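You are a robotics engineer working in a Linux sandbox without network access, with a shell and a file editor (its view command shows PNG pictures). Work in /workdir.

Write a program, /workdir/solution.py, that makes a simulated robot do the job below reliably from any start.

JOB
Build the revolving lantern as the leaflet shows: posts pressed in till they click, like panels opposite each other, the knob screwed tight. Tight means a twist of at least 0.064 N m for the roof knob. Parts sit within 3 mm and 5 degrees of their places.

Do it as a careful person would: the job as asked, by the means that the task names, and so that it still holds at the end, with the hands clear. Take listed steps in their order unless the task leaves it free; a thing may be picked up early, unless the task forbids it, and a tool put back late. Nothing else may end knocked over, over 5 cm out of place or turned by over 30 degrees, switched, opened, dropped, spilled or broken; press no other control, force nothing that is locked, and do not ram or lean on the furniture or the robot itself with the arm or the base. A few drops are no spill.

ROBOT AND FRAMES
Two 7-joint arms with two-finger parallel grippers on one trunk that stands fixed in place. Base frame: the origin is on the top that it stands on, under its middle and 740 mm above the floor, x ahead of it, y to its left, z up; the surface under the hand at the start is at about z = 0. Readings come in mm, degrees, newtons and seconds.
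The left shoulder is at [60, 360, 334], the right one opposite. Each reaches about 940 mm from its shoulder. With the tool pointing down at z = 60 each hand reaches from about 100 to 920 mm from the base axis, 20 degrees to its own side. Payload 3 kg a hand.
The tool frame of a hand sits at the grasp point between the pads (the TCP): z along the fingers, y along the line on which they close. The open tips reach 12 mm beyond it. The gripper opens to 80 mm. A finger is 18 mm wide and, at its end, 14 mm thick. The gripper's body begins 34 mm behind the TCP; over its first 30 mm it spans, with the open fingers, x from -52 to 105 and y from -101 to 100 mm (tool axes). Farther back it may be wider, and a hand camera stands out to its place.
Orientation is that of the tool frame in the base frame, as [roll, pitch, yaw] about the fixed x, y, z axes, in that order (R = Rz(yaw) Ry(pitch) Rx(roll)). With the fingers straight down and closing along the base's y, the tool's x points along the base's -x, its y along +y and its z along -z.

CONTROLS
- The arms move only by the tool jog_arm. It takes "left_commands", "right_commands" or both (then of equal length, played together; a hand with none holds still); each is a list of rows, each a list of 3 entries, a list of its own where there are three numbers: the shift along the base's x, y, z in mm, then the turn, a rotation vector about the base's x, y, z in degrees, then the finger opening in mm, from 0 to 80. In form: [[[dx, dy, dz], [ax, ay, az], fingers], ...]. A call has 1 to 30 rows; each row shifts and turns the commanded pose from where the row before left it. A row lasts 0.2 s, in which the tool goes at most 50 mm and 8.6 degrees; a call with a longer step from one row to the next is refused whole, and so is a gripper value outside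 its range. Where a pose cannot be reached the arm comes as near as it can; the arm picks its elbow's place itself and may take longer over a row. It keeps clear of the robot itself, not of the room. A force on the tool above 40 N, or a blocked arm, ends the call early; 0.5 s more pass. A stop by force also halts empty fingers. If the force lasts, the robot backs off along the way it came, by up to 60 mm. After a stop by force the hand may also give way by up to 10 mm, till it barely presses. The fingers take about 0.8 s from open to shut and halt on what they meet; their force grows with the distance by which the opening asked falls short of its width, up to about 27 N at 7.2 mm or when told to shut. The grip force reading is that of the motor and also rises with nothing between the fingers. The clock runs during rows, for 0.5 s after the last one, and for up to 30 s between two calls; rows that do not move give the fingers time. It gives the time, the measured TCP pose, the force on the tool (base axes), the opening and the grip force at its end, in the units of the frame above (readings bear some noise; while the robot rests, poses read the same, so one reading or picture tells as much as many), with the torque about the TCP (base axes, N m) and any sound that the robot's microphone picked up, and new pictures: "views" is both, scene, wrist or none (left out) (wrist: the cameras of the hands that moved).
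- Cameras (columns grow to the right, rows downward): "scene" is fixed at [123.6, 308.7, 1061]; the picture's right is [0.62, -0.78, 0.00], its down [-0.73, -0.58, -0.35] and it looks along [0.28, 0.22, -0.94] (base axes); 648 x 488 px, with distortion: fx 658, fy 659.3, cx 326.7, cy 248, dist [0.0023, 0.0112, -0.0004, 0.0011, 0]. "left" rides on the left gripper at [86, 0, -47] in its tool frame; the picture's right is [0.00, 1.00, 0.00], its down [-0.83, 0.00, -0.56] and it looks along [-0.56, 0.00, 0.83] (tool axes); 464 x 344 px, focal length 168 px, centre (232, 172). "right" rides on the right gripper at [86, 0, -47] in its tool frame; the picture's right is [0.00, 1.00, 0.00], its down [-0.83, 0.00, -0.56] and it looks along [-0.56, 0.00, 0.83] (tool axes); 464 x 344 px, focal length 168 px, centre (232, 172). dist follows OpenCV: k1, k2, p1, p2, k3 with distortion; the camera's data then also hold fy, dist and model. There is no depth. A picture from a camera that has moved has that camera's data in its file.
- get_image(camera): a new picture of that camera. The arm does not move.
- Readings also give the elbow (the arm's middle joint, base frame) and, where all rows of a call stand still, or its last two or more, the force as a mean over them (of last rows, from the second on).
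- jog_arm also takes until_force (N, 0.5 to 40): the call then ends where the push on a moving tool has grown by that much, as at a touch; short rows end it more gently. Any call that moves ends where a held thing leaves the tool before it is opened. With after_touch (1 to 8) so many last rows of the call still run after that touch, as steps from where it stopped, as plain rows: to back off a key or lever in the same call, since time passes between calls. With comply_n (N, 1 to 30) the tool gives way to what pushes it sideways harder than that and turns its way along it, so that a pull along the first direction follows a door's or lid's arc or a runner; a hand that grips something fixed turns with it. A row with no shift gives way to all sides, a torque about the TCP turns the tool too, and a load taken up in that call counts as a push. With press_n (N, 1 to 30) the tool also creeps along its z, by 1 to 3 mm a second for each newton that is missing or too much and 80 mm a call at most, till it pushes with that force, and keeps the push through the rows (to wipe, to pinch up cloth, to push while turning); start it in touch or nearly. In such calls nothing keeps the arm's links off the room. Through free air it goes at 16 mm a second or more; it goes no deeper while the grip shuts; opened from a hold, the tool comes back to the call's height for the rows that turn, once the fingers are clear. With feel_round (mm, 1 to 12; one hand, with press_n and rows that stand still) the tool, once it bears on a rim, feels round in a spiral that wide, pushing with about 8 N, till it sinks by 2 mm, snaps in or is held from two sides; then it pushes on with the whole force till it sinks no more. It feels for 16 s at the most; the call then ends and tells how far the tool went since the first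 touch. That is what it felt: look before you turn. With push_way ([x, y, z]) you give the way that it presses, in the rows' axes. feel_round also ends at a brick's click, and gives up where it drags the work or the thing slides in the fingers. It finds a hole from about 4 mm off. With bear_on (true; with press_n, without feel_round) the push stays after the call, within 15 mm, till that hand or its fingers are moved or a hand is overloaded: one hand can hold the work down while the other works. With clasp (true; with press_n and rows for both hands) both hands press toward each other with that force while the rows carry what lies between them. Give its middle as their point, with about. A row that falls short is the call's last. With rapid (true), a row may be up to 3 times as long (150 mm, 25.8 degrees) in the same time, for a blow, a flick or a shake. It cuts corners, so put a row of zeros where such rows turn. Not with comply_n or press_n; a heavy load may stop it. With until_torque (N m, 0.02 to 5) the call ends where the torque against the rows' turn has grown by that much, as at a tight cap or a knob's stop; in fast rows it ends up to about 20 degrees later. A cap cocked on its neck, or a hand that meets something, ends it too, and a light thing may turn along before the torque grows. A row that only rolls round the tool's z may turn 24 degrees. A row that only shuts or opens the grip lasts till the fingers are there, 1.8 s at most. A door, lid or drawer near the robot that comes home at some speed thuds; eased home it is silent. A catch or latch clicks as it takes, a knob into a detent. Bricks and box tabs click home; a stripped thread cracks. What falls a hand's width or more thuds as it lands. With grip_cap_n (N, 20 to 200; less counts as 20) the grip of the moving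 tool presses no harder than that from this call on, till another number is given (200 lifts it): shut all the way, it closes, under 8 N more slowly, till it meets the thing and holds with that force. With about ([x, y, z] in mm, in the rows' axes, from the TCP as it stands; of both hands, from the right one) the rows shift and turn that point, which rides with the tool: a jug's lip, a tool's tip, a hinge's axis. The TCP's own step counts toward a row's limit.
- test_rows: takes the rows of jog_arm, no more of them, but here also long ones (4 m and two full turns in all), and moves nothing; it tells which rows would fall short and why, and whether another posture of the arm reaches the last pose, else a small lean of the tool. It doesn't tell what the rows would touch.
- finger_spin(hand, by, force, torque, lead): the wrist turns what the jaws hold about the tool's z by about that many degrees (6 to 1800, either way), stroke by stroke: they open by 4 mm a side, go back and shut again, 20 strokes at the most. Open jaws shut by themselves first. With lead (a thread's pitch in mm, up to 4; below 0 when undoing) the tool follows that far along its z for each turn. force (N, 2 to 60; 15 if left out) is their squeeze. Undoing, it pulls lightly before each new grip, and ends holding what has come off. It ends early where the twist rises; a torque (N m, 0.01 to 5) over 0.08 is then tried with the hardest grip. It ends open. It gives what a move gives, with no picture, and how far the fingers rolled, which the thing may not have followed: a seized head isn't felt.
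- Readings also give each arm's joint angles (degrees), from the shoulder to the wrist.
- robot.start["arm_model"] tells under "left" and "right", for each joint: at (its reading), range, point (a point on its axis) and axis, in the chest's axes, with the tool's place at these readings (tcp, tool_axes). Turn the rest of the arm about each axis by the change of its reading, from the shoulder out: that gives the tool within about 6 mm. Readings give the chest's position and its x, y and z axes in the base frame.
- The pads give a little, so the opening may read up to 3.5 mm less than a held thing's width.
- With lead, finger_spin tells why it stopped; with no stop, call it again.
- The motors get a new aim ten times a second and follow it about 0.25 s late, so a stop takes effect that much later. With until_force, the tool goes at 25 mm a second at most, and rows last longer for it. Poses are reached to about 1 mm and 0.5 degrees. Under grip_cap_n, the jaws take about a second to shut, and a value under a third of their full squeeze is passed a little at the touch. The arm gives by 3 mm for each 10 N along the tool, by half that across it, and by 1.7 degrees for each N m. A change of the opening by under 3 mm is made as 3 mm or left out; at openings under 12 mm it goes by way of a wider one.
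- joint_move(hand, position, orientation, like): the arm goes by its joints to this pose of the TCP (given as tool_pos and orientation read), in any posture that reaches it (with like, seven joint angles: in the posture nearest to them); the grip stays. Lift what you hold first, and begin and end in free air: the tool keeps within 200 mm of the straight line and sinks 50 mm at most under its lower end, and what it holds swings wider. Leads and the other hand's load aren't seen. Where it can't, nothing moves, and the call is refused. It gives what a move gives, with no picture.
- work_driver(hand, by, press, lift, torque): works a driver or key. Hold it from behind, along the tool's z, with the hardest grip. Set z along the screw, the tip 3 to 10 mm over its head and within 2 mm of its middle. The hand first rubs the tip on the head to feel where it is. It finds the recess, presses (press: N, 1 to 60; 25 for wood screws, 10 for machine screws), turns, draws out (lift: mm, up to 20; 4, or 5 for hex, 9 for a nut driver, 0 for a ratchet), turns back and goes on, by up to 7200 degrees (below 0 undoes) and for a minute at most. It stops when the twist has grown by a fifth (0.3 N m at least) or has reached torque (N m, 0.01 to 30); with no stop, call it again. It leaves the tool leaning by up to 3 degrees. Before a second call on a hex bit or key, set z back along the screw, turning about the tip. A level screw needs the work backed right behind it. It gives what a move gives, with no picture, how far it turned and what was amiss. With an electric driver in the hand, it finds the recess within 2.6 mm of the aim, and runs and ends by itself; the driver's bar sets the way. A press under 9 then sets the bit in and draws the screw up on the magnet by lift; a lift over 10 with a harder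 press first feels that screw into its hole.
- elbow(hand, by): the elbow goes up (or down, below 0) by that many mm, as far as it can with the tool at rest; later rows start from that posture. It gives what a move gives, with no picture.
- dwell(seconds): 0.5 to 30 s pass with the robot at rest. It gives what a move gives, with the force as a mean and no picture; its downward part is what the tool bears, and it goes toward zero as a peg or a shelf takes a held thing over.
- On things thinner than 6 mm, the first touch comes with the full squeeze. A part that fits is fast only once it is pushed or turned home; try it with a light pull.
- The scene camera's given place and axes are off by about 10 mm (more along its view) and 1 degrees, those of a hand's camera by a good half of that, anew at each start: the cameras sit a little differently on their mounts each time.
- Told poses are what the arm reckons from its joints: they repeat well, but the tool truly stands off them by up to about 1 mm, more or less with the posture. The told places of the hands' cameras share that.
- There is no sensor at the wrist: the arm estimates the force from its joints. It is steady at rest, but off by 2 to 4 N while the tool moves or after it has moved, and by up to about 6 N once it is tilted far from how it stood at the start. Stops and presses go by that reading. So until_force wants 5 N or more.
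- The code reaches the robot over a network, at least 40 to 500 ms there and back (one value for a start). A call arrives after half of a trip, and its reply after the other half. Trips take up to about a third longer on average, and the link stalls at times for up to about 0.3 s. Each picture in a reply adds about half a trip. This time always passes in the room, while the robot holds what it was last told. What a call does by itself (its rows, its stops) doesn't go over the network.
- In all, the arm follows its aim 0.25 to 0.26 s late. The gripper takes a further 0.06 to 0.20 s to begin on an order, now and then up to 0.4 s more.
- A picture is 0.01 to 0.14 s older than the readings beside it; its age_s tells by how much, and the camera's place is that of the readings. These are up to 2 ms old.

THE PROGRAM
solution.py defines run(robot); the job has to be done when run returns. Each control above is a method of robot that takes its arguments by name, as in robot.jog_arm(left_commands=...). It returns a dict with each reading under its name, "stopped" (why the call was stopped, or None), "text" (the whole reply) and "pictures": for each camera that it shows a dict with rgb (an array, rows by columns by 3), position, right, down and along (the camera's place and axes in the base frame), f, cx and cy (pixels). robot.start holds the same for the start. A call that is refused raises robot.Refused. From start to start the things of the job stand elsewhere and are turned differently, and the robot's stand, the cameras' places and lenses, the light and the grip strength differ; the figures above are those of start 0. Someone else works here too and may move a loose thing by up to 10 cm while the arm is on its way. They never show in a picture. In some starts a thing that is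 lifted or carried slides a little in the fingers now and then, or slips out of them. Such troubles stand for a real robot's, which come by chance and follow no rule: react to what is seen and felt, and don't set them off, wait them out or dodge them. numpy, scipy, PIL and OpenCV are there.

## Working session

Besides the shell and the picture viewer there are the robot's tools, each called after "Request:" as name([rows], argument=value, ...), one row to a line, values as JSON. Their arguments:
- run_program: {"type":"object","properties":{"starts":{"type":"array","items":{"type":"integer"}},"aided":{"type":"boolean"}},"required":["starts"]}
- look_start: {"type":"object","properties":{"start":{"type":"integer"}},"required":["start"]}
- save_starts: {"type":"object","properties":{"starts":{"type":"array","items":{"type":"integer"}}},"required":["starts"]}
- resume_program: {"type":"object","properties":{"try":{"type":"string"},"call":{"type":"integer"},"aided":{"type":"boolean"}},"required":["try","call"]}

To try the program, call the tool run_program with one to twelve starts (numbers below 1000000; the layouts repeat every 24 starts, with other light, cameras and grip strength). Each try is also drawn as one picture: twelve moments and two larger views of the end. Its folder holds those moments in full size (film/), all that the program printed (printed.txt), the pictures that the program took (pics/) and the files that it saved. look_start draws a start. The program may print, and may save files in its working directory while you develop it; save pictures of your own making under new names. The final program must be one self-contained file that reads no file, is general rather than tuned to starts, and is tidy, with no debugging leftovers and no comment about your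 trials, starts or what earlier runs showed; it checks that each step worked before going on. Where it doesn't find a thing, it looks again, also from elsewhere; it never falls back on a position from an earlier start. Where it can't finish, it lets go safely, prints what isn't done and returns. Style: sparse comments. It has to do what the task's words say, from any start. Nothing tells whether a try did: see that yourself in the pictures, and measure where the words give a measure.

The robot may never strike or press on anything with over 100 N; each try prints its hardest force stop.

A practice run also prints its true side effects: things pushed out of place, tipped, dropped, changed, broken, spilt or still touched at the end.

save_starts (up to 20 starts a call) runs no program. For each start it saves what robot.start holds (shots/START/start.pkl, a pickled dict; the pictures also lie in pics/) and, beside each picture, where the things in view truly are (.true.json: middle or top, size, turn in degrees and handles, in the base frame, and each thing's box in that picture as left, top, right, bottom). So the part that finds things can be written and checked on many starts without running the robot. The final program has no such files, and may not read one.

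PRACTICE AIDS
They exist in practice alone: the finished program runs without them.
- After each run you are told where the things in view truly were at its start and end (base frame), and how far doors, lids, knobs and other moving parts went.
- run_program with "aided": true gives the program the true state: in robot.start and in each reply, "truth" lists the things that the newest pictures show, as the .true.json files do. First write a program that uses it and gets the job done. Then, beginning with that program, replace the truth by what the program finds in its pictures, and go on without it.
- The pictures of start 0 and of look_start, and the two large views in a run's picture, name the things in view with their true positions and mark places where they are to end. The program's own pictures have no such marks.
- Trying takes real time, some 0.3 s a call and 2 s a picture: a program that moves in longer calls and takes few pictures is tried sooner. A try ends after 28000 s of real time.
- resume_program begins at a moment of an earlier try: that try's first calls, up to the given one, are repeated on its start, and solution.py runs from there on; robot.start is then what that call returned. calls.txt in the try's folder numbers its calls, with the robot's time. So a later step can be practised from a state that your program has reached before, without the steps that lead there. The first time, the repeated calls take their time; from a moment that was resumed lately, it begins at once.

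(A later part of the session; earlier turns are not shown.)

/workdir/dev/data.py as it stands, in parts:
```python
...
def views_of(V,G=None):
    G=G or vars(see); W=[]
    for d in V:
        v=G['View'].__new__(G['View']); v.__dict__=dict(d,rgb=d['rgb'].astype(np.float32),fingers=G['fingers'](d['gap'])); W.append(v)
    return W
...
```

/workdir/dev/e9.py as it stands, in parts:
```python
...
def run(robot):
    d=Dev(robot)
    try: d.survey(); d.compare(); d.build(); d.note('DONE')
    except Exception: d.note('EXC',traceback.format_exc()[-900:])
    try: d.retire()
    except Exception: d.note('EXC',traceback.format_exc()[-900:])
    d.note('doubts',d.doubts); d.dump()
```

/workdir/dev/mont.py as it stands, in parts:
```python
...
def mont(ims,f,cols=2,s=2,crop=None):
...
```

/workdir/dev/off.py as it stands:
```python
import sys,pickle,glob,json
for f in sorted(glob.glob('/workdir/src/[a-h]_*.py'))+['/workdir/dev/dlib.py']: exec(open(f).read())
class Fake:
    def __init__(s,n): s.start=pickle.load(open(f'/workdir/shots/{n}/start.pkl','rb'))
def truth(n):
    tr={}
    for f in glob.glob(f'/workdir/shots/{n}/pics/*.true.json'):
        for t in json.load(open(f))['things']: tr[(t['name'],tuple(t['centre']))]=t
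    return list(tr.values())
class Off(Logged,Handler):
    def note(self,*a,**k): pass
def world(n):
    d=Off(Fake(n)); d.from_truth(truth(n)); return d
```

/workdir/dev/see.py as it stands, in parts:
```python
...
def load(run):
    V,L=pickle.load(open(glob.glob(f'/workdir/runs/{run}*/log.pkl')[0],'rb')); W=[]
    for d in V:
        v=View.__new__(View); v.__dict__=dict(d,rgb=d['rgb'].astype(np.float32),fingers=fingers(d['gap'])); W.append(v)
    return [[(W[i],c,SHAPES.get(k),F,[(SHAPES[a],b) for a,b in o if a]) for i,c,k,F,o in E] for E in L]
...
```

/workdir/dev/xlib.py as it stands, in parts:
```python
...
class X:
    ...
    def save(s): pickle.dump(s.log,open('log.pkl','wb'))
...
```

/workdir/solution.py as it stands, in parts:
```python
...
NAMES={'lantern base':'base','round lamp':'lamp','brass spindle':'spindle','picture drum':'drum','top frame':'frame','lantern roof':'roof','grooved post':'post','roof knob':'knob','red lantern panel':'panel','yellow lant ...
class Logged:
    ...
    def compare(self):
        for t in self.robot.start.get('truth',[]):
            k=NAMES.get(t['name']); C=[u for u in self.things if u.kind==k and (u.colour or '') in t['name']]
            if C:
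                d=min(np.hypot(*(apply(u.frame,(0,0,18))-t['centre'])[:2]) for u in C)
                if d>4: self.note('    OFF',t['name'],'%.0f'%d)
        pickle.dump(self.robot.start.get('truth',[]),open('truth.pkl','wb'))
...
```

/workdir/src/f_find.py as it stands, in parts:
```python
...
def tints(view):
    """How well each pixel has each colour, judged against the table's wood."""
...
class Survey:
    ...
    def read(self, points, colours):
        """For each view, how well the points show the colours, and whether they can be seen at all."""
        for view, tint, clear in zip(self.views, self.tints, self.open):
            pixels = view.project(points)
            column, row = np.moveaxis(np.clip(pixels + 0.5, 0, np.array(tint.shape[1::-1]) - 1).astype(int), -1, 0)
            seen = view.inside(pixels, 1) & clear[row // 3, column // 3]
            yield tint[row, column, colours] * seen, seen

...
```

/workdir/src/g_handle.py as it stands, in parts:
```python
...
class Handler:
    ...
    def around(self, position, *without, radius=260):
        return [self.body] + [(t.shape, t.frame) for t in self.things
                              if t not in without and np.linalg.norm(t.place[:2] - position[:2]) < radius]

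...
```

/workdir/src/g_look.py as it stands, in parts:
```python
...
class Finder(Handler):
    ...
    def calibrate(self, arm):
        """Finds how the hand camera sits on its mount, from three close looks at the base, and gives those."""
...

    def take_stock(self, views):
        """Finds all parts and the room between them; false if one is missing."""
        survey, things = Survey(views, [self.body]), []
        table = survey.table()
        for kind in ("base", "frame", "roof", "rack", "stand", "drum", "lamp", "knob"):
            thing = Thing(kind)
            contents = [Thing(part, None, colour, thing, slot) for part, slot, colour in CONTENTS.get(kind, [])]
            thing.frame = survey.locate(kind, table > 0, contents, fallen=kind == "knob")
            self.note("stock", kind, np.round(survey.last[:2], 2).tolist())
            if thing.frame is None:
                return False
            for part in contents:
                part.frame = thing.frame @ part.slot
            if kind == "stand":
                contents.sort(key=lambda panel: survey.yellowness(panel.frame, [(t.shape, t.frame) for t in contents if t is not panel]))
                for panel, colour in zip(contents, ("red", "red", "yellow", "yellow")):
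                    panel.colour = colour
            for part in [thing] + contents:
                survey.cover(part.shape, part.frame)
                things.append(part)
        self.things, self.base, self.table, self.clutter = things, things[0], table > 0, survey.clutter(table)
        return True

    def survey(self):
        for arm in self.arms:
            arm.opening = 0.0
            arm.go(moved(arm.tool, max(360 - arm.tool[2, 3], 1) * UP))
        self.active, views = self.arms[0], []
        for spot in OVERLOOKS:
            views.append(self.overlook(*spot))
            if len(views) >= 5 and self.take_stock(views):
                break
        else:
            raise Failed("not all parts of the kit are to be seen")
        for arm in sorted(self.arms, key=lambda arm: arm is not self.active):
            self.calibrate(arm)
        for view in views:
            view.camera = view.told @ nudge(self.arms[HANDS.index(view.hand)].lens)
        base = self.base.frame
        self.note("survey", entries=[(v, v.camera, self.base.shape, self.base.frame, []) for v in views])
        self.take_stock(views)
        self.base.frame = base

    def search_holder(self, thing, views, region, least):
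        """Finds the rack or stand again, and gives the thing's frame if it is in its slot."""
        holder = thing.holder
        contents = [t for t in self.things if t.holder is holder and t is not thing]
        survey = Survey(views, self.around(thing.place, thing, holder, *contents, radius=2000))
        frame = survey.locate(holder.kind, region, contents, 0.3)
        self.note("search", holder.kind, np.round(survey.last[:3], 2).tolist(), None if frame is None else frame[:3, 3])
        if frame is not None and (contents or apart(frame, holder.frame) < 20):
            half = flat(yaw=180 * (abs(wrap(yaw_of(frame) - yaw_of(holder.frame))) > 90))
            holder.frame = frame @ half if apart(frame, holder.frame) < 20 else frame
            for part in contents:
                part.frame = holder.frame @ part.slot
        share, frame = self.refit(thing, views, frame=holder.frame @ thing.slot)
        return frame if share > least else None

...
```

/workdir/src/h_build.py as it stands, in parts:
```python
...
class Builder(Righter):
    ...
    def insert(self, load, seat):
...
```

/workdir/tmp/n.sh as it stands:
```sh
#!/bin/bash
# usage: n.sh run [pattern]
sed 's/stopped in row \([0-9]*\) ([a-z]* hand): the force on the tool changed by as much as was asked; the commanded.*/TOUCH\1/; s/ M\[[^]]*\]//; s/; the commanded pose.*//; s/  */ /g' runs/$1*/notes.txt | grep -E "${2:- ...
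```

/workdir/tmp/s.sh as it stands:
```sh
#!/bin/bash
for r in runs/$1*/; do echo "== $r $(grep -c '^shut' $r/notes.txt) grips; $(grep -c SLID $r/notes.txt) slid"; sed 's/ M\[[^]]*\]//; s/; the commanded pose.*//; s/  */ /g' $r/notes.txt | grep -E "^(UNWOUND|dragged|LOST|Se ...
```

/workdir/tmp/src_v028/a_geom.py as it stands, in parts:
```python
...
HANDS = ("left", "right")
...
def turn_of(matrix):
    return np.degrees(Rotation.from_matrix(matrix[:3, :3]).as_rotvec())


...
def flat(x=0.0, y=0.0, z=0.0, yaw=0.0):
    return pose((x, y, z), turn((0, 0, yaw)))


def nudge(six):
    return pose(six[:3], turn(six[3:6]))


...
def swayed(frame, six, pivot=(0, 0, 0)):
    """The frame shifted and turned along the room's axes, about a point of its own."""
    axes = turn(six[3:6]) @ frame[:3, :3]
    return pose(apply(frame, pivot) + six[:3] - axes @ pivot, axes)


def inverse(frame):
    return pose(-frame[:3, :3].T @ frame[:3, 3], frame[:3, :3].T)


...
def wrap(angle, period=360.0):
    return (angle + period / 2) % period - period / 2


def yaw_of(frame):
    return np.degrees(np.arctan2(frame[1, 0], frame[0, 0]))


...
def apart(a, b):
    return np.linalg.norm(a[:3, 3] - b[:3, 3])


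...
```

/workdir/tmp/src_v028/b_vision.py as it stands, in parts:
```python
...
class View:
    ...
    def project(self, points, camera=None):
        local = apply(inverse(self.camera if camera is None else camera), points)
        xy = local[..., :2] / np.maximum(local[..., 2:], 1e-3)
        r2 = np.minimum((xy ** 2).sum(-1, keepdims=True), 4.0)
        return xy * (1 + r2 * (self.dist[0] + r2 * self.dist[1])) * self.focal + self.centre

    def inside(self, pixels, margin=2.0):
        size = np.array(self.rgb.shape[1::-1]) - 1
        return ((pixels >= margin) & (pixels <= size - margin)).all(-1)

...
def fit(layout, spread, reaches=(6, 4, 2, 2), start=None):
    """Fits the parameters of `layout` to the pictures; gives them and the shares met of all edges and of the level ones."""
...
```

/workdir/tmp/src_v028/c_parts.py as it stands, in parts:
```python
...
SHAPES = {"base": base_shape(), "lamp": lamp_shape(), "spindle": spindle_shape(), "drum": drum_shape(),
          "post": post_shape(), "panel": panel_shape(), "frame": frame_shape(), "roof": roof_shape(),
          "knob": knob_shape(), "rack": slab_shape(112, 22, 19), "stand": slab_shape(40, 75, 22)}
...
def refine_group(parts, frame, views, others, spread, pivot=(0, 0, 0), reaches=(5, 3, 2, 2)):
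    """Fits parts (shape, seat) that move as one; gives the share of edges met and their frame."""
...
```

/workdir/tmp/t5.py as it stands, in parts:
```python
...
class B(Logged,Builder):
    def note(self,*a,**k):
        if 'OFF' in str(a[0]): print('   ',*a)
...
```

```bash
cd /workdir && cat tmp/t5.py dev/data.py && ls runs | tail -30
```

```text
import sys; sys.path.insert(0,'/workdir/dev')
exec(open('/workdir/dev/off.py').read())
import data
D=data.surveys()
def recal(run):
    """recalibrate a logged survey offline"""
    V,L=pickle.load(open(f'/workdir/runs/{run}/log.pkl','rb')); W=data.views_of(V,globals())
    notes=open(f'/workdir/runs/{run}/notes.txt').read().split('\n'); lens={}
    for hand in HANDS:
        idx=[int(l.split()[0][1:]) for l in notes if l.startswith('#') and 'lens '+hand in l][-1]; E=L[idx]
        base=flat(*E[0][3][:2,3],0,yaw_of(E[0][3])); l0=inverse(W[E[0][0]].told)@E[0][1]
        lay=lambda x:[(W[e[0]],W[e[0]].told@nudge(x[:6]),SHAPES['base'],swayed(base,np.array([x[6],x[7],0,0,0,x[8]])),[(SHAPES[a],b) for a,b in e[4] if a]) for e in E]
        x,share,_=fit(lay,(8,8,8,1,1,1,8,8,4),(10,6,4,2,2),np.r_[l0[:3,3],turn_of(l0),0,0,0]); lens[hand]=x[:6]
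    s=[int(l.split()[0][1:]) for l in notes if l.startswith('#') and 'survey' in l][0]
    views=[W[e[0]] for e in L[s]]
    for v in views: v.camera=v.told@nudge(lens[v.hand])
    return views
class B(Logged,Builder):
    def note(self,*a,**k):
        if 'OFF' in str(a[0]): print('   ',*a)
def dry(d):
    def inst(kind,seats,colour=None):
        things=d.loose(kind,colour); thing=things[0]
        if thing.fallen:
            P=d.turnings(thing,16); out.append('turn %.0f'%min([p[0] for p in P],default=99)); thing.frame=flat(400,100)
        P=d.plan(thing,[d.base.frame@s for s in seats]); best=min(P,key=lambda p:p[0]) if P else None
        out.append('%s %s'%(kind[:3],'%.0f%s'%(best[0],best[1].hand[0]) if best else 'NONE'))
        i=int(np.argmin([np.linalg.norm((d.base.frame@s-best[5][0])[:2,3]) for s in seats])) if best and best[5] else 0
        thing.seat=seats[i]; thing.frame=d.base.frame@seats[i]; return i
    out=[]; d.install=inst; d.straighten=lambda t:None; d.build(); return ' '.join(out)
if __name__=='__main__':
  for run in sys.argv[1:]:
    n=int(run.split('start')[1]); d=B(Fake(n%24)); d.robot.start['truth']=pickle.load(open(f'/workdir/runs/{run}/truth.pkl','rb'))
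    print(run,d.take_stock(recal(run))); d.compare(); print(dry(d))
import sys,os
sys.path.insert(0,'/workdir/dev')
from see import *
import see
def surveys():
    f='/workdir/tmp/surveys.pkl'
    D=pickle.load(open(f,'rb')) if os.path.exists(f) else {}
    new=False
    for r in sorted(glob.glob('/workdir/runs/*/truth.pkl')):
        name=r.split('/')[-2]
        if name in D or not os.path.exists(r.replace('truth','log')): continue
        X=pickle.load(open(r.replace('truth','log'),'rb'))
        if len(X)!=2: D[name]=None; continue
        V,L=X
        E=[e for e in L[:6] if len(e)>=5 and e[0][2]=='base' and not e[0][4]]
        D[name]=([V[e[0]] for e in E[0]],pickle.load(open(r,'rb'))) if E else None; new=True
    if new: pickle.dump(D,open(f,'wb'))
    return {k:v for k,v in D.items() if v}
def views_of(V,G=None):
    G=G or vars(see); W=[]
    for d in V:
        v=G['View'].__new__(G['View']); v.__dict__=dict(d,rgb=d['rgb'].astype(np.float32),fingers=G['fingers'](d['gap'])); W.append(v)
    return W
if __name__=='__main__':
    for k,(V,T) in surveys().items():
        o=[]
        for v in views_of(V):
            P=lift(GRID[(GRID[...,0]>120)&(GRID[...,0]<500)&(GRID[...,1]>-200)&(GRID[...,1]<480)],0); px=v.project(P); px=px[v.inside(px)&(px[:,1]<220)]
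            o.append(str(np.median(v.sample(px[None,:30000])[0],0).astype(int)) if len(px)>500 else '-')
        print(k,len(T),*o)
024_start28
024_start29
024_start31
024_start33
024_start34
024_start35
025_start29
025_start31
025_start34
025_start35
026_start29
026_start31
026_start34
026_start35
027_start7
028_start24
028_start31
028_start36
028_start37
028_start45
028_start46
029_start37
030_start37
031_start37
032_start24
032_start37
032_start40
032_start42
032_start44
032_start46
```

```bash
cd /workdir && python3 - <<'E'
p='src/g_look.py'; s=open(p).read()
s=s.replace('''    def take_stock(self, views):''','''    def correct(self, views):
        for view in views:
            view.camera = view.told @ nudge(self.arms[HANDS.index(view.hand)].lens)

    def align(self, views):
        """Refines the mounts of both cameras together with the places of the base, the frame and the roof."""
        large = self.things[:3]
        pairs = [(view, k, self.around(thing.place, thing)) for view in views for k, thing in enumerate(large)
                 if view.inside(view.project(thing.place), 20)]

        def layout(x):
            lenses = {hand: nudge(x[6 * k:]) for k, hand in enumerate(HANDS)}
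            frames = [swayed(thing.frame, np.insert(free, 2, [0, 0, 0])) for thing, free in zip(large, x[12:].reshape(3, 3))]
            return [(view, view.told @ lenses[view.hand], large[k].shape, frames[k], others) for view, k, others in pairs]

        start = np.concatenate([arm.lens for arm in self.arms] + [np.zeros(9)])
        x, share, _ = fit(layout, (8, 8, 8, 1, 1, 1) * 2 + (8, 8, 4) * 3, (12, 9, 7, 5, 4, 3, 2, 2), start)
        self.note("align", x, share, entries=layout(x))
        for arm, lens in zip(self.arms, x[:12].reshape(2, 6)):
            arm.lens = lens
        self.correct(views)
        return swayed(self.base.frame, np.insert(x[12:15], 2, [0, 0, 0]))

    def take_stock(self, views):''')
old=s[s.index("        for arm in sorted(self.arms, key=lambda arm: arm is not self.active):\n            self.calibrate(arm)"):s.index("    def search_holder")]
new='''        close = [view for arm in sorted(self.arms, key=lambda arm: arm is not self.active) for view in self.calibrate(arm)]
        base = self.base.frame
        self.correct(views)
        self.note("survey", entries=[(v, v.camera, self.base.shape, self.base.frame, []) for v in views])
        self.take_stock(views)
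        self.base.frame = base
        base = self.align(views + close)
        self.take_stock(views)
        self.base.frame = base

'''
s=s.replace(old,new)
open(p,'w').write(s)
E
cat dev/off.py; cat > tmp/t11.py <<'E'
import sys; A=sys.argv[1:]; sys.argv=sys.argv[:1]
exec(open('/workdir/tmp/t5.py').read())
def joint(run):
    V,L=pickle.load(open(f'/workdir/runs/{run}/log.pkl','rb')); W=data.views_of(V,globals())
    n=int(run.split('start')[1]); d=B(Fake(n%24)); tr=d.robot.start['truth']=pickle.load(open(f'/workdir/runs/{run}/truth.pkl','rb'))
    notes=open(f'/workdir/runs/{run}/notes.txt').read().split('\n'); close=[]
    for arm in d.arms:
        idx=[int(l.split()[0][1:]) for l in notes if l.startswith('#') and 'lens '+arm.hand in l][-1]; E=L[idx]
        base=flat(*E[0][3][:2,3],0,yaw_of(E[0][3])); l0=inverse(W[E[0][0]].told)@E[0][1]; arm.lens=np.r_[l0[:3,3],turn_of(l0)]
        close+=[W[e[0]] for e in E]
    s=[int(l.split()[0][1:]) for l in notes if l.startswith('#') and 'survey' in l][0]
    far=[W[e[0]] for e in L[s]]
    def errs():
        out=[]
        for t in tr:
            k=NAMES.get(t['name'])
            if k in('frame','roof','lamp','drum'):
                F=flat(*t['centre'][:2],0,t['yaw']); vs=[v for v in far if v.inside(v.project(F[:3,3]),15)]
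                for v in vs:
                    sh,G=refine_group([(SHAPES[k],np.eye(4))],F,[v],[],(8,8,.01,.01,.01,3),reaches=(8,5,3,2,2))
                    if sh>0.6: out.append(apart(F,G))
        return 'n%d mean %.1f max %.1f'%(len(out),np.mean(out),np.max(out))
    d.correct(far); e0=errs(); t0=time.time(); d.take_stock(far); t1=time.time(); d.base.frame=base
    F=d.align(far+close); t2=time.time()
    b=[t for t in tr if t['name']=='lantern base']
    print(run,'yaw err %.1f -> %.1f'%(wrap(yaw_of(base)-b[0]['yaw'],90),wrap(yaw_of(F)-b[0]['yaw'],90)) if b else '',e0,'=>',errs(),np.r_[d.arms[0].lens,d.arms[1].lens].round(1),'%.0fs %.0fs'%(t1-t0,t2-t1),flush=True)
    d.take_stock(far); d.compare()
for r in A: joint(r)
E
python3 tmp/t11.py 032_start40 032_start24 032_start37 032_start42 032_start44 032_start46 028_start31 028_start45
```

```text
import sys,pickle,glob,json
for f in sorted(glob.glob('/workdir/src/[a-h]_*.py'))+['/workdir/dev/dlib.py']: exec(open(f).read())
class Fake:
    def __init__(s,n): s.start=pickle.load(open(f'/workdir/shots/{n}/start.pkl','rb'))
def truth(n):
    tr={}
    for f in glob.glob(f'/workdir/shots/{n}/pics/*.true.json'):
        for t in json.load(open(f))['things']: tr[(t['name'],tuple(t['centre']))]=t
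    return list(tr.values())
class Off(Logged,Handler):
    def note(self,*a,**k): pass
def world(n):
    d=Off(Fake(n)); d.from_truth(truth(n)); return d
032_start40 yaw err -0.8 -> 0.4 n15 mean 5.9 max 11.0 => n15 mean 2.0 max 9.7 [ 3.   5.2 10.3  0.9  0.   0.7  3.8  3.3 11.7  0.1  0.1 -0.1] 13s 1s
032_start24 yaw err 0.1 -> 0.4 n13 mean 1.3 max 3.5 => n13 mean 0.7 max 1.8 [-0.8  1.1  9.7 -0.1  0.2  0.4 -3.5  3.5 -2.5  0.1  0.7 -0.1] 9s 1s
032_start37 yaw err -0.4 -> -0.3 n13 mean 1.0 max 3.0 => n13 mean 0.8 max 3.4 [ 3.3 -1.4 13.7  0.4 -0.6  0.   2.8  1.1 -3.3 -0.3 -0.1 -0.3] 12s 1s
032_start42 yaw err 0.1 -> -0.1 n14 mean 1.1 max 2.3 => n14 mean 0.6 max 1.5 [-3.7  4.9  0.  -0.3  0.1 -0.2  4.5  1.9  5.3  0.1  0.5  0.2] 12s 1s
032_start44 yaw err 1.0 -> 0.2 n16 mean 2.2 max 6.0 => n16 mean 1.2 max 8.5 [-1.5  4.4 -5.9  0.1  0.2 -0.4  3.8 -1.2  7.  -0.1  0.1  0.3] 9s 1s
032_start46 yaw err 0.3 -> 0.3 n13 mean 2.3 max 5.7 => n13 mean 0.9 max 1.8 [ 1.9  0.4  0.7  0.5 -0.   0.3 -3.3  6.5  1.2 -0.2  0.1 -0.4] 9s 1s
028_start31 yaw err 0.2 -> 0.0 n15 mean 1.0 max 2.3 => n15 mean 0.8 max 2.2 [-2.2  0.8 -6.7 -0.1  0.2  0.4  0.1  1.9  7.  -0.2  0.1  0.3] 12s 1s
028_start45 yaw err -0.4 -> -0.5 n16 mean 1.9 max 4.1 => n16 mean 1.1 max 2.1 [ -2.6   3.4   1.1   0.1   0.   -0.1   5.4 -10.3   1.5  -0.3  -0.2   0. ] 10s 1s
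```

```bash
cd /workdir && sed -i 's/if sh>0.6: out.append(apart(F,G))/if sh>0.6: out.append(apart(F,G)); (apart(F,G)>4 and print("    ",k,v.hand,v.tool[:3,3].round(),round(sh,2),(G-F)[:2,3]))/' tmp/t11.py && cat >> tmp/t11.py <<'E'
E
python3 - <<'E'
s=open('/workdir/tmp/t11.py').read()
s=s.replace("    d.take_stock(far); d.compare()","    d.take_stock(far); d.compare(); d.base.frame=F; F=d.align(far+close); print('  again',errs(),np.r_[d.arms[0].lens,d.arms[1].lens].round(1))")
open('/workdir/tmp/t11.py','w').write(s)
E
python3 tmp/t11.py 032_start40 032_start44
```

```text
     lamp right [364. -56. 310.] 0.97 [9.35 0.48]
     lamp right [234. 172. 311.] 0.93 [4.65 1.49]
     lamp left [445. 464. 310.] 0.93 [-1.56 -5.58]
     lamp left [247. 714. 311.] 0.93 [ 5.45 -0.54]
     drum right [234. 172. 311.] 0.76 [-3.2  -4.81]
     drum left [392. 102. 310.] 0.95 [7.4  8.12]
     frame right [364. -56. 310.] 0.95 [ 4.98 -0.11]
     frame left [445. 464. 310.] 0.97 [10.08 -0.9 ]
     roof right [364. -56. 310.] 0.96 [ 3.62 -3.38]
     roof right [234. 172. 311.] 0.95 [-0.02 -4.29]
     roof left [445. 464. 310.] 0.73 [8.74 6.5 ]
     drum left [392. 102. 310.] 0.74 [-2.04  9.53]
032_start40 yaw err -0.8 -> 0.4 n15 mean 5.9 max 11.0 => n15 mean 2.0 max 9.7 [ 3.   5.2 10.3  0.9  0.   0.7  3.8  3.3 11.7  0.1  0.1 -0.1] 14s 1s
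  again n15 mean 1.2 max 2.5 [ 2.9  4.9 10.5  0.8 -0.1  0.7  3.7  3.4 11.5  0.3  0.  -0. ]
     lamp right [234. 172. 310.] 0.68 [ 2.76 -5.28]
     lamp right [234. 172. 310.] 0.67 [ 6.83 -5.02]
032_start44 yaw err 1.0 -> 0.2 n16 mean 2.2 max 6.0 => n16 mean 1.2 max 8.5 [-1.5  4.4 -5.9  0.1  0.2 -0.4  3.8 -1.2  7.  -0.1  0.1  0.3] 10s 1s
     lamp right [234. 172. 310.] 0.67 [ 6.87 -5.07]
  again n16 mean 1.2 max 8.5 [-1.5  4.4 -5.9  0.1  0.2 -0.4  3.8 -1.2  7.  -0.1  0.1  0.3]
```

```bash
cd /workdir && python3 - <<'E'
p='src/g_look.py'; s=open(p).read()
old=s[s.index("        def layout(x):\n            lenses"):s.index("    def take_stock")]
new='''        def frames(x):
            return [swayed(thing.frame, np.insert(free, 2, [0, 0, 0])) for thing, free in zip(large, x[12:].reshape(3, 3))]

        def layout(x):
            lenses, places = {hand: nudge(x[6 * k:]) for k, hand in enumerate(HANDS)}, frames(x)
            return [(view, view.told @ lenses[view.hand], large[k].shape, places[k], others) for view, k, others in pairs]

        start = np.concatenate([arm.lens for arm in self.arms] + [np.zeros(9)])
        x, share, _ = fit(layout, (8, 8, 8, 1, 1, 1) * 2 + (8, 8, 4) * 3, (12, 9, 7, 5, 4, 3, 2, 2), start)
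        self.note("align", x, share, entries=layout(x))
        for arm, lens in zip(self.arms, x[:12].reshape(2, 6)):
            arm.lens = lens
        for thing, frame in zip(large, frames(x)):
            thing.frame = frame
        self.correct(views)

'''
s=s.replace(old,new)
old=s[s.index("        base = self.base.frame\n        self.correct(views)"):s.index("    def search_holder")]
new='''        self.correct(views)
        self.note("survey", entries=[(v, v.camera, self.base.shape, self.base.frame, []) for v in views])
        for _ in range(2):
            base = self.base.frame
            self.take_stock(views)
            self.base.frame = base
            self.align(views + close)

'''
s=s.replace(old,new)
open(p,'w').write(s)
s=open('tmp/t11.py').read()
s=s.replace("F=d.align(far+close); t2","d.align(far+close); F=d.base.frame; t2").replace("d.base.frame=F; F=d.align(far+close)","d.base.frame=F; d.align(far+close); d.compare()")
open('tmp/t11.py','w').write(s)
E
python3 tmp/t11.py 032_start40 032_start46 | grep -v '^     [a-z]'; tmp/n.sh 032_start40 | grep -v ^posture | tail -40
```

```text
032_start40 yaw err -0.8 -> 0.4 n15 mean 5.9 max 11.0 => n15 mean 2.0 max 9.7 [ 3.   5.2 10.3  0.9  0.   0.7  3.8  3.3 11.7  0.1  0.1 -0.1] 13s 1s
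  again n15 mean 1.2 max 2.5 [ 2.9  4.9 10.5  0.8 -0.1  0.7  3.7  3.4 11.5  0.3  0.  -0. ]
032_start46 yaw err 0.3 -> 0.3 n13 mean 2.3 max 5.7 => n13 mean 0.9 max 1.8 [ 1.9  0.4  0.7  0.5 -0.   0.3 -3.3  6.5  1.2 -0.2  0.1 -0.4] 9s 1s
  again n13 mean 0.9 max 1.8 [ 1.9  0.4  0.7  0.5 -0.   0.3 -3.3  6.5  1.2 -0.2  0.1 -0.4]
 no right 23.30 tilt 12 yaw 31 [0. 0.] short: row 10, 11, 12, 13, 14, 15, 16, 17, 18, 19 (row 10: the arm would meet the other arm; short by 56.0 mm and 10.0 degrees; no 
 no right 24.42 tilt 12 yaw 31 [ 0.2 -0.88] short: row 10, 11, 12, 13, 14, 15, 16, 17, 18, 19 (row 10: the arm would meet the other arm; short by 28.0 mm and 6.0 degrees;
 no right 11.10 tilt 12 yaw 21 [0. 0.] short: row 10, 11, 12, 13, 14, 15, 16, 17, 18, 19 (row 10: the arm would meet the other arm; short by 40.0 mm and 7.0 degrees; no c
 no right 12.79 tilt 12 yaw -19 [0. 0.] short: row 10, 11, 12, 13, 14, 15, 16, 17, 18, 19 (row 10: the arm would meet the other arm; short by 40.0 mm and 6.0 degrees; no 
 no right 11.97 tilt 12 yaw 21 [ 0.2 -0.88] short: row 10, 11, 12, 13, 14, 15, 16, 17, 18, 19 (row 10: the arm would meet the other arm; short by 20.0 mm and 4.0 degrees;
 no right 13.59 tilt 12 yaw -19 [0.55 0.71] short: row 13, 14, 16, 17 (row 13: the arm would meet the other arm; short by 16.0 mm and 0.0 degrees; another posture of the 
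 no right 13.59 tilt 12 yaw -19 [ 0.19 -0.88] short: row 14, 15, 16 (row 14: the arm would meet the other arm; short by 6.0 mm and 0.0 degrees; another posture of the arm
 no right 18.08 tilt 12 yaw -29 [0.55 0.71] short: row 13, 14, 16, 17, 18, 19 (row 13: the arm would meet the other arm; short by 21.0 mm and 0.0 degrees; another posture
 no right 18.08 tilt 12 yaw -29 [ 0.19 -0.88] short: row 14, 16 (row 14: the arm would meet the other arm; short by 5.0 mm and 0.0 degrees; another posture of the arm rea
 no right 17.28 tilt 12 yaw -29 [0. 0.] short: row 10, 11, 12, 13, 14, 15, 16, 17, 18, 19 (row 10: the arm would meet the other arm; short by 40.0 mm and 6.0 degrees; no 
 no right 23.10 tilt 12 yaw 31 [0. 0.] short: row 10, 11, 12, 13, 14, 15, 16, 17, 18, 19 (row 10: the arm would meet the other arm; short by 56.0 mm and 10.0 degrees; no 
 no right 24.22 tilt 12 yaw 31 [ 0.2 -0.88] short: row 10, 11, 12, 13, 14, 15, 16, 17, 18, 19 (row 10: the arm would meet the other arm; short by 28.0 mm and 6.0 degrees;
Setback: there is no way to bring the spindle to its place
#19 refit spindle [-0.52 -0.76 -0.05 0.59 0.88 -0. ] 0.16
search rack [[0.51, 0.68, 0.01], [0.51, 0.66, 0.01], [0.6, 0.41, 0.01]] [376.89 328.34 0. ]
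#20 refit spindle [0. 0. 0. 0. 0. 0.] 0.00
#21 search spindle [] None
#22 refit spindle [-0.37 -1.12 -0. 0.56 -0.07 -0. ] 0.03
search rack [[0.62, 0.38, 0.0], [0.62, 0.37, 0.0], [0.62, 0.37, 0.0]] [336.95 329.75 -0. ]
#23 refit spindle [-5.78 4.06 0.14 -2.24 -2.39 -0.02] 0.21
#24 search spindle [] None
 truth brass spindle [242.0, 332.0, 56.0] -91.00 0 [4.0, 108.0]
found spindle [201.26 328.71 56. ] 0.01
EXC Traceback (most recent call last):
 File "solution.py", line 2093, in run
 try: d.survey(); d.compare(); d.build(); d.note('DONE')
 ~~~~~~~^^
 File "solution.py", line 2007, in build
 self.install("spindle", [axis @ flat(z=20)])
 ~~~~~~~~~~~~^^^^^^^^^^^^^^^^^^^^^^^^^^^^^^^^
 File "solution.py", line 1875, in install
 self.find(last)
 ~~~~~~~~~^^^^^^
 File "solution.py", line 2087, in find
 try: super().find(thing,least)
 ~~~~~~~~~~~~^^^^^^^^^^^^^
 File "solution.py", line 1627, in find
 raise Failed("the %s is not to be found" % thing.kind)
<run_path>.Failed: the spindle is not to be found
doubts []
```

```bash
cd /workdir && cat dev/mont.py dev/see.py | head -70; ls shots | tr '\n' ' '; python3 - <<'E'
from PIL import Image
ims=[Image.open(f'/workdir/shots/{n}/pics/000_{c}.png') for n in (0,5,9) for c in ('scene','left')]
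W=Image.new('RGB',(3*520,392+344))
for i in range(3):
    W.paste(ims[2*i].resize((520,392)),(520*i,0)); W.paste(ims[2*i+1],(520*i,392))
W.save('/workdir/tmp/a.png')
E
```

```text
import pickle,cv2,numpy as np,sys
def mont(ims,f,cols=2,s=2,crop=None):
    a=[]
    for n,im in ims:
        if crop: im=im[crop[1]:crop[3],crop[0]:crop[2]]
        b=cv2.resize(np.ascontiguousarray(im),None,fx=s,fy=s,interpolation=cv2.INTER_CUBIC)
        cv2.putText(b,n,(4,16),0,0.55,(255,255,0),2); a.append(b)
    H=max(b.shape[0] for b in a);W=max(b.shape[1] for b in a)
    a=[np.pad(b,((0,H-b.shape[0]),(0,W-b.shape[1]),(0,0))) for b in a]
    while len(a)%cols: a.append(a[0]*0)
    cv2.imwrite(f,np.vstack([np.hstack(a[i:i+cols]) for i in range(0,len(a),cols)]))
if __name__=='__main__':
    import argparse
    p=argparse.ArgumentParser();p.add_argument('run');p.add_argument('tags');p.add_argument('-o',default='tmp/a.png');p.add_argument('-c',type=int,default=2);p.add_argument('-s',type=float,default=2);p.add_argument('--crop')
    a=p.parse_args()
    import glob
    L=pickle.load(open(glob.glob(f'runs/{a.run}*/log.pkl')[0],'rb'))
    ims=[]
    for t in a.tags.split(','):
        t,_,c=t.partition(':')
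        l=[l for l in L if l['tag']==t][-1]
        ims.append((t,l['pictures'][c or l['hand']]['rgb'][:,:,::-1]))
    mont(ims,a.o,a.c,a.s,[int(v) for v in a.crop.split(',')] if a.crop else None)
import sys,pickle,glob
sys.path.insert(0,'/workdir/dev')
for f in sorted(glob.glob('/workdir/src/[a-h]_*.py')): exec(open(f).read())
np.set_printoptions(precision=2,suppress=True,linewidth=170)
from mont import mont
def load(run):
    V,L=pickle.load(open(glob.glob(f'/workdir/runs/{run}*/log.pkl')[0],'rb')); W=[]
    for d in V:
        v=View.__new__(View); v.__dict__=dict(d,rgb=d['rgb'].astype(np.float32),fingers=fingers(d['gap'])); W.append(v)
    return [[(W[i],c,SHAPES.get(k),F,[(SHAPES[a],b) for a,b in o if a]) for i,c,k,F,o in E] for E in L]
def overlay(entries,size=520,pad=14,dots=True,box=None):
    v=entries[-1][0]; entries=[e for e in entries if e[0] is v]
    SS=[Sight(*e) for e in entries]; SS=[S for S in SS if len(S.points)]
    if box is None:
        a=np.vstack([S.pixels for S in SS]) if SS else np.array([[150,120],[310,330]])
        c=(a.min(0)+a.max(0))/2; h=np.ptp(a,axis=0).max()/2+pad
    else: c=np.array(box[:2],float); h=box[2]
    s=size/(2*h); M=np.array([[s,0,size/2-s*c[0]],[0,s,size/2-s*c[1]]])
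    im=cv2.warpAffine(v.rgb[:,:,::-1].astype(np.uint8),M,(size,size),flags=cv2.INTER_CUBIC)
    for S in SS if dots else []:
        S.measure(2); ok=((np.abs(S.offsets)<0.9)&(S.weights>0.15)).any(1)
        for p,o in zip(S.pixels,ok): cv2.circle(im,tuple(int(round(t*16)) for t in M@[*p,1]),24,(0,255,0) if o else (255,0,255),-1,cv2.LINE_AA,4)
    return im
if __name__=='__main__':
    L=load(sys.argv[1]); ims=[]
    for t in sys.argv[2].split(','):
        n=int(t.rstrip('rf')); ims.append((t,overlay(L[n],int(sys.argv[4]) if len(sys.argv)>4 else 480,dots='r' not in t,box=(232,172,232) if 'f' in t else None)))
    mont(ims,'/workdir/tmp/a.png',int(sys.argv[3]) if len(sys.argv)>3 else 4,1)
def ortho(v,cam,F,xr,yr,s=8,grid=10):
    xs=np.arange(xr[0],xr[1],1/s); ys=np.arange(yr[1],yr[0],-1/s)
    P=F[:3,3]+xs[None,:,None]*F[:3,0]+ys[:,None,None]*F[:3,1]
    im=cv2.remap(v.rgb[:,:,::-1].astype(np.uint8),v.project(P,cam).astype(np.float32),None,cv2.INTER_CUBIC)
    for y in range(int(np.ceil(yr[0]/grid)*grid),int(yr[1]),grid):
        r=int((yr[1]-y)*s); cv2.line(im,(0,r),(14,r),(255,255,0),1); cv2.putText(im,str(y),(16,r+4),0,0.4,(255,255,0),1)
    for x in range(int(np.ceil(xr[0]/grid)*grid),int(xr[1]),grid):
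        c=int((x-xr[0])*s); cv2.line(im,(c,im.shape[0]-12),(c,im.shape[0]),(255,255,0),1); cv2.putText(im,str(x),(c-6,im.shape[0]-14),0,0.4,(255,255,0),1)
    return im

def bundle(make,d0,groups,sp=(1.5,1.5,1.5,1,1,1),sd=1.5,reaches=(4,3,2,2,2),fixed=()):
    """groups: list of (F,[(view,cam,others)])"""
    names=[k for k in d0 if k not in fixed]; n=len(names); x=np.zeros(n+6*len(groups)); prior=np.array([sd]*n+list(sp)*len(groups))
    shape=lambda x: make(**dict(d0,**{k:d0[k]+x[i] for i,k in enumerate(names)}))
    for reach in reaches:
        sh0=shape(x); alt=[shape(x+0.01*np.eye(len(x))[i]) for i in range(n)]; J=[];O=[];W=[];E=[]
        for g,(F0,vs) in enumerate(groups):
            p=x[n+6*g:n+6*g+6]; F=F0@nudge(p)
            for v,c,o in vs:
0 1 10 11 12 13 14 15 16 17 18 19 2 20 21 22 23 3 4 5 6 7 8 9 
```

View /workdir/tmp/a.png

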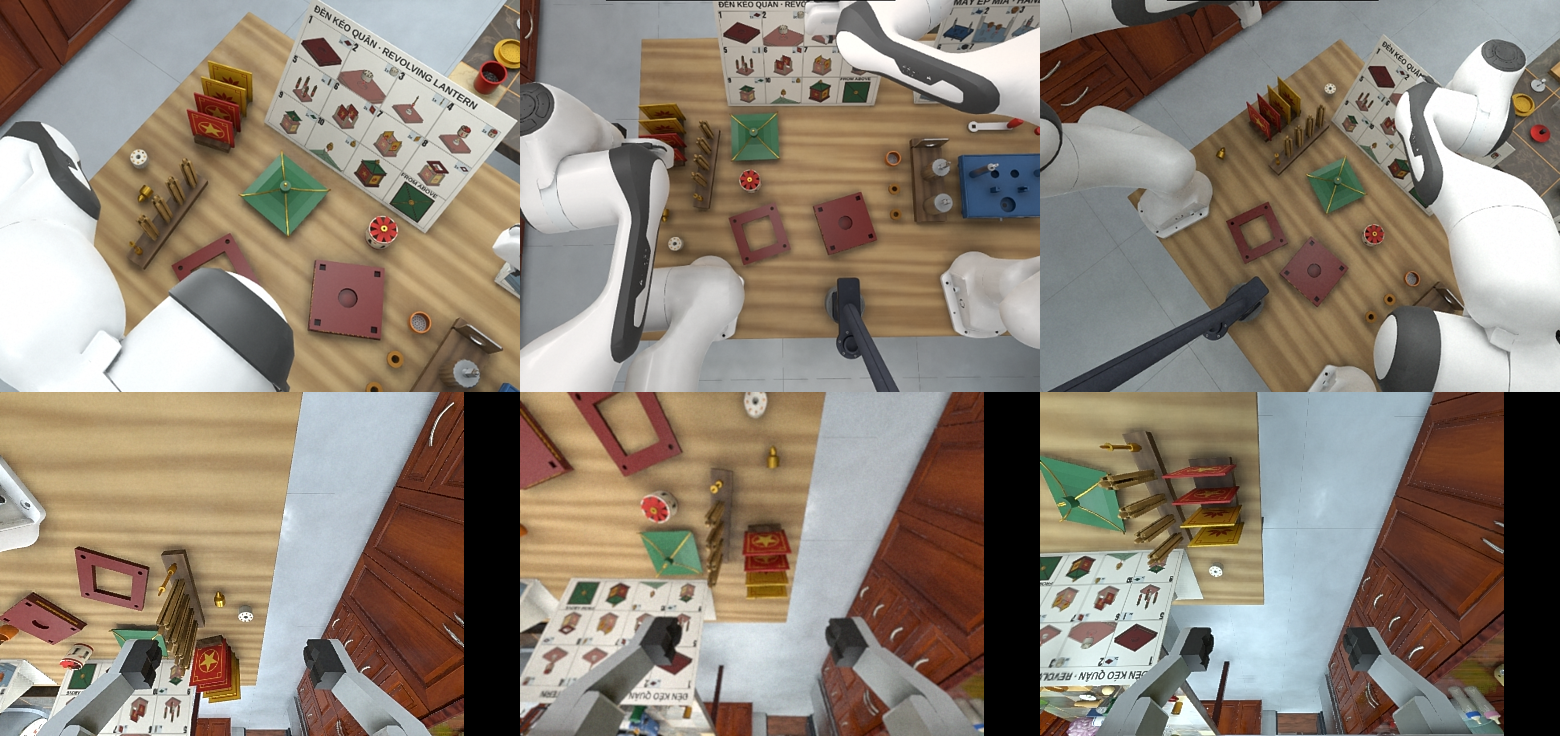

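```bash
cd /workdir && for r in runs/0[123]*/; do if grep -q "^LOST" $r/notes.txt 2>/dev/null; then echo "== $r $(grep -c '^shut' $r/notes.txt)"; sed 's/ M\[[^]]*\]//; s/ F\[[^]]*\]//; s/; the commanded pose.*//; s/  */ /g' $r/notes.txt | awk '/^shut/{s=$0} /^LOST/{print "   " s; print "   " $0; n=0; f=1} /^(found| truth)/{if(f&&n<2){print "      " $0; n++}}' | cut -c1-170; fi; done
```

```text
== runs/012_start23/ 13
   shut l t684 [455.6 100.4 56.8] gap 21.3/36 
   LOST roof l t688 [412.9 49.5 235.3] gap 0.0/28 heard: thud | stopped in row 6 (left hand): the held thing left the tool
== runs/012_start6/ 13
   shut r t686 [425.2 94.5 57.6] gap 21.2/41 
   LOST roof r t689 [421.4 88.4 226.4] gap 0.0/24 stopped in row 5 (right hand): the held thing left the tool
== runs/013_start23/ 10
   shut r t208 [455.6 100.6 56.3] gap 21.3/36 
   LOST roof r t211 [455.8 100.3 189.8] gap 0.0/28 stopped in row 3 (right hand): the held thing left the tool
== runs/013_start6/ 10
   shut l t285 [426.1 94.9 56.5] gap 21.2/41 
   LOST roof l t289 [426.5 94.3 231.7] gap 0.0/30 heard: thud | stopped in row 5 (left hand): the held thing left the tool
== runs/014_start12/ 14
   shut l t150 [251.5 564.4 105. ] gap 9.6/32 
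   LOST spindle l t152 [250.7 564.2 130.9] gap 3.0/32 
       truth lantern base [250.0, 197.0, 11.0] 64.00 0 [0.0, 22.0]
       truth brass spindle [251.0, 197.0, 72.0] 66.00 0 [20.0, 124.0]
== runs/014_start20/ 14
   shut r t303 [301. 267.4 119.2] gap 17.7/36 
   LOST post r t304 [301.3 267.7 145.8] gap 11.3/0 
       truth lantern base [370.0, -133.0, 11.0] 90.00 0 [0.0, 22.0]
       truth grooved post [316.0, -78.0, 78.0] 1.00 0 [9.0, 146.0]
== runs/014_start30/ 2
   shut r t164 [248.3 263.8 104.9] gap 3.0/23 
   LOST spindle r t165 [248.2 264.2 127.6] gap 0.0/18 stopped in row 5 (right hand): the held thing left the tool
== runs/015_start3/ 2
   shut l t106 [164.1 441.3 25.1] gap 0.0/22 
   LOST lamp l t106 [164.1 441.3 25.1] gap 0.0/22 
       truth lantern base [241.0, -12.0, 11.0] -99.00 0 [0.0, 22.0]
       truth round lamp [241.0, -13.0, 26.0] 150.00 0 [14.0, 38.0]
== runs/017_start14/ 15
   shut l t649 [492.1 517.5 40.4] gap 0.0/17 
   LOST knob l t649 [492.1 517.5 40.4] gap 0.0/17 
== runs/017_start8/ 12
   shut l t255 [439.1 472.4 113.2] gap 18.0/35 
   LOST post l t258 [439.2 471.5 254.1] gap 0.0/27 stopped in row 5 (left hand): the held thing left the tool
       truth lantern base [293.0, 107.0, 11.0] 95.00 0 [0.0, 22.0]
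       truth grooved post [351.0, 58.0, 78.0] -85.00 0 [9.0, 146.0]
== runs/020_start22/ 6
   shut l t405 [ 481.6 -170.1 38.2] gap 54.1/22 
   LOST drum l t408 [ 481.6 -169.6 209.2] gap 50.6/0 heard: thud | stopped in row 6 (left hand): the held thing left the tool
== runs/024_start28/ 3
   shut l t899 [154.7 244. 28.6] gap 34.6/37 
   LOST lamp l t903 [206.5 181.9 164.8] gap 0.0/29 stopped in row 6 (left hand): the held thing left the tool
       truth round lamp [215.0, 211.0, 12.0] -132.00 0 [0.0, 24.0]
      found lamp [215.69 210.88 15.34] 0.00
== runs/028_start36/ 13
   shut l t752 [522.2 650.8 106.3] gap 3.1/25 
   LOST panel l t754 [522.1 650.6 143.9] gap 0.0/20 stopped in row 7 (left hand): the held thing left the tool
       truth yellow lantern panel [514.0, 651.0, 59.0] -91.00 5 [5.0, 113.0]
       truth yellow lantern panel [560.0, 651.0, 59.0] -91.00 2 [5.0, 113.0]
   shut l t853 [563.9 650.5 106.3] gap 3.1/25 
   LOST panel l t862 [358.6 204.2 289.6] gap 0.0/19 stopped in row 14 (left hand): the held thing left the tool
       truth red lantern panel [431.0, 230.0, 76.0] -26.00 0 [22.0, 130.0]
       truth yellow lantern panel [456.0, 158.0, 76.0] -116.00 0 [22.0, 130.0]
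== runs/028_start45/ 20
   shut l t178 [273. 403.9 23.7] gap 33.9/31 head pan, tilt: [3.7, 65.0]
   LOST lamp l t180 [272.5 404. 50.3] gap 7.4/0 head pan, tilt: [3.7, 65.0] | stopped in row 5 (left hand): the held thing left the tool
       truth round lamp [272.0, 400.0, 12.0] -105.00 0 [0.0, 24.0]
      found lamp [271.77 398.98 12. ] 0.00
   shut r t949 [191.6 89.5 15.1] gap 27.4/31 head pan, tilt: [3.7, 65.0]
   LOST frame r t952 [191.3 89.1 99.7] gap 0.0/25 head pan, tilt: [3.7, 65.0] | stopped in row 3 (right hand): the held thing left the tool
       truth top frame [245.0, 79.0, 6.0] 174.00 0 [0.0, 11.0]
      found frame [244.83 78.67 -0. ] 0.00
   shut r t1208 [287.8 92.4 15.5] gap 24.9/30 head pan, tilt: [3.7, 65.0]
   LOST knob r t1211 [287.4 92.5 127.2] gap 0.0/23 head pan, tilt: [3.7, 65.0] | stopped in row 4 (right hand): the held thing left the tool
       truth roof knob [288.0, 97.0, 12.0] 160.00 97 [-5.0, 29.0]
      found knob [287.3 97.13 12.75] 92.01
== runs/032_start24/ 6
   shut l t446 [296.8 676.9 114. ] gap 17.9/34 
   LOST post l t455 [438.8 346.7 278. ] gap 0.0/27 heard: thud | stopped in row 16 (left hand): the held thing left the tool
       truth grooved post [342.0, 680.0, 75.0] -85.00 0 [6.0, 143.0]
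      found post [292.97 679.61 74.54] 0.68
== runs/032_start37/ 18
   shut r t1129 [317.7 85.8 15.1] gap 25.0/32 
   LOST knob r t1133 [317.3 86. 171.5] gap 0.0/25 heard: thud | stopped in row 6 (right hand): the held thing left the tool
       truth roof knob [381.0, 45.0, 13.0] -124.00 90 [-5.0, 31.0]
      found knob [380.42 44.66 12.75] 91.99
== runs/032_start42/ 17
   shut l t872 [378.2 73.6 15.4] gap 24.7/40 
   LOST knob l t875 [377.5 73. 126.6] gap 0.0/31 stopped in row 4 (left hand): the held thing left the tool
       truth roof knob [386.0, -16.0, 12.0] 94.00 97 [-8.0, 32.0]
      found knob [387.25 -16.66 12.74] 92.01
```

```bash
cd /workdir && tmp/n.sh 032_start24 | grep -v -E "^(posture| no)" | tail -32 | cut -c1-150
```

```text
Setback: the post could not be reached: the post is not where it was
#62 refit post [ 7.82 2.48 -0.11 1.53 -2.97 11.15] 0.23
search rack [[0.52, 0.37, 0.0], [0.52, 0.35, 0.0], [0.44, 0.31, 0.0]] [256.13 675.98 0. ]
#63 refit post [-1.85 1.24 0.04 0.67 0.81 3.19] 0.20
#64 search post [] None
#65 refit post [ 3.92 0.84 0.09 1.71 -4.24 -4.37] 0.29
search rack [[0.51, 0.78, 0.0], [0.51, 0.42, 0.0], [0.43, 0.42, 0.0]] [252.09 673.03 0. ]
#66 refit post [-2.64 -3.94 0.09 -0.02 2.31 3.1 ] 0.31
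#67 search post [[0.64, 0.5, 90.0], [0.64, 0.49, 90.0], [0.51, 0.52, 79.95], [0.64, 0.39, 100.44]] [431.66 404.85 8.98]
search rack [] None
#68 refit post [0. 0. 0. 0. 0. 0.] 0.00
#69 search post [] None
 truth grooved post [435.0, 384.0, 69.0] 177.00 0 [0.0, 137.0]
 truth grooved post [439.0, 350.0, 78.0] -150.00 0 [9.0, 146.0]
found post [462.14 343.51 8.99] 90.00
EXC Traceback (most recent call last):
 File "solution.py", line 2093, in run
 try: d.survey(); d.compare(); d.build(); d.note('DONE')
 ~~~~~~~^^
 File "solution.py", line 2012, in build
 sockets.pop(self.install("post", sockets))
 ~~~~~~~~~~~~^^^^^^^^^^^^^^^^^
 File "solution.py", line 1875, in install
 self.find(last)
 ~~~~~~~~~^^^^^^
 File "solution.py", line 2087, in find
 try: super().find(thing,least)
 ~~~~~~~~~~~~^^^^^^^^^^^^^
 File "solution.py", line 1627, in find
 raise Failed("the %s is not to be found" % thing.kind)
<run_path>.Failed: the post is not to be found
doubts []
```

```bash
cd /workdir && tmp/n.sh 032_start24 | grep -v -E "^(posture| no)" | tail -52 | head -22 | cut -c1-150; cat > tmp/t12.py <<'E'
import sys; sys.path.insert(0,'/workdir/dev')
from see import *
L=load(sys.argv[1]); ims=[]
for i in sys.argv[2].split(','):
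    vs=[]
    for e in L[int(i)]:
        if not any(e[0] is v for v in vs): vs.append(e[0])
    for v in vs[:3]:
        ims.append((i,v.rgb[:,:,::-1].astype(np.uint8)))
        if len(sys.argv)>3: ims.append((i,np.repeat((tints(v)[...,int(sys.argv[3])]*255).astype(np.uint8)[...,None],3,2)))
mont(ims,'/workdir/tmp/a.png',3 if len(sys.argv)<4 else 4,1)
E
python3 tmp/t12.py 032_start24 64,69 4
```

```text
== left 0.30 tilt 0 yaw -175 [0. 0.] 
#54 refit post [ 0.46 0.2 -0.22 -0.04 -0.04 0.3 ] 0.79
#55 refit post [-0.25 0.11 0.12 -0.02 0.1 -0.23] 0.84
down [ 0.26 0.24 -0. ] l t444 [296.8 676.8 113.9] F[-1.5 -0.1 0.7] gap 35.9/0 
shut l t446 [296.8 676.9 114. ] F[-1.9 -0.1 0.5] gap 17.9/34 
== left 0.29 tilt 0 yaw 31 [0. 0.] 
LOST post l t455 [438.8 346.7 278. ] F[ 1.3 1.1 -0.2] gap 0.0/27 heard: thud | stopped in row 16 (left hand): the held thing left the tool
Setback: the post is not in the fingers
search rack [[0.43, 0.31, 0.0]] [355.96 334.61 0. ]
#56 refit post [ 1.21 -5.25 -0.11 -3.67 -0.26 2.3 ] 0.12
#57 search post [] None
search rack [[0.48, 0.73, 0.0], [0.44, 0.47, 0.0], [0.44, 0.45, 0.0]] [251.98 672.93 0. ]
#58 refit post [ 3.97 -3.75 -0.03 -0.11 -2.46 -0.86] 0.36
#59 search post [[0.48, 0.63, 90.0], [0.48, 0.59, 90.0], [0.62, 0.46, 95.37], [0.62, 0.44, 90.0]] [445.41 384.85 9. ]
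search rack [] None
#60 refit post [-3.35 2.42 0.04 -0.53 -0.42 1.07] 0.90
 truth grooved post [342.0, 680.0, 75.0] -85.00 0 [6.0, 143.0]
found post [292.97 679.61 74.54] 0.68
== left 0.30 tilt 1 yaw -174 [0. 0.] 
#61 refit post [ 7.22 1.34 -0.03 1.01 -2.41 -3.6 ] 0.27
Setback: the post could not be reached: the post is not where it was
#62 refit post [ 7.82 2.48 -0.11 1.53 -2.97 11.15] 0.23
```

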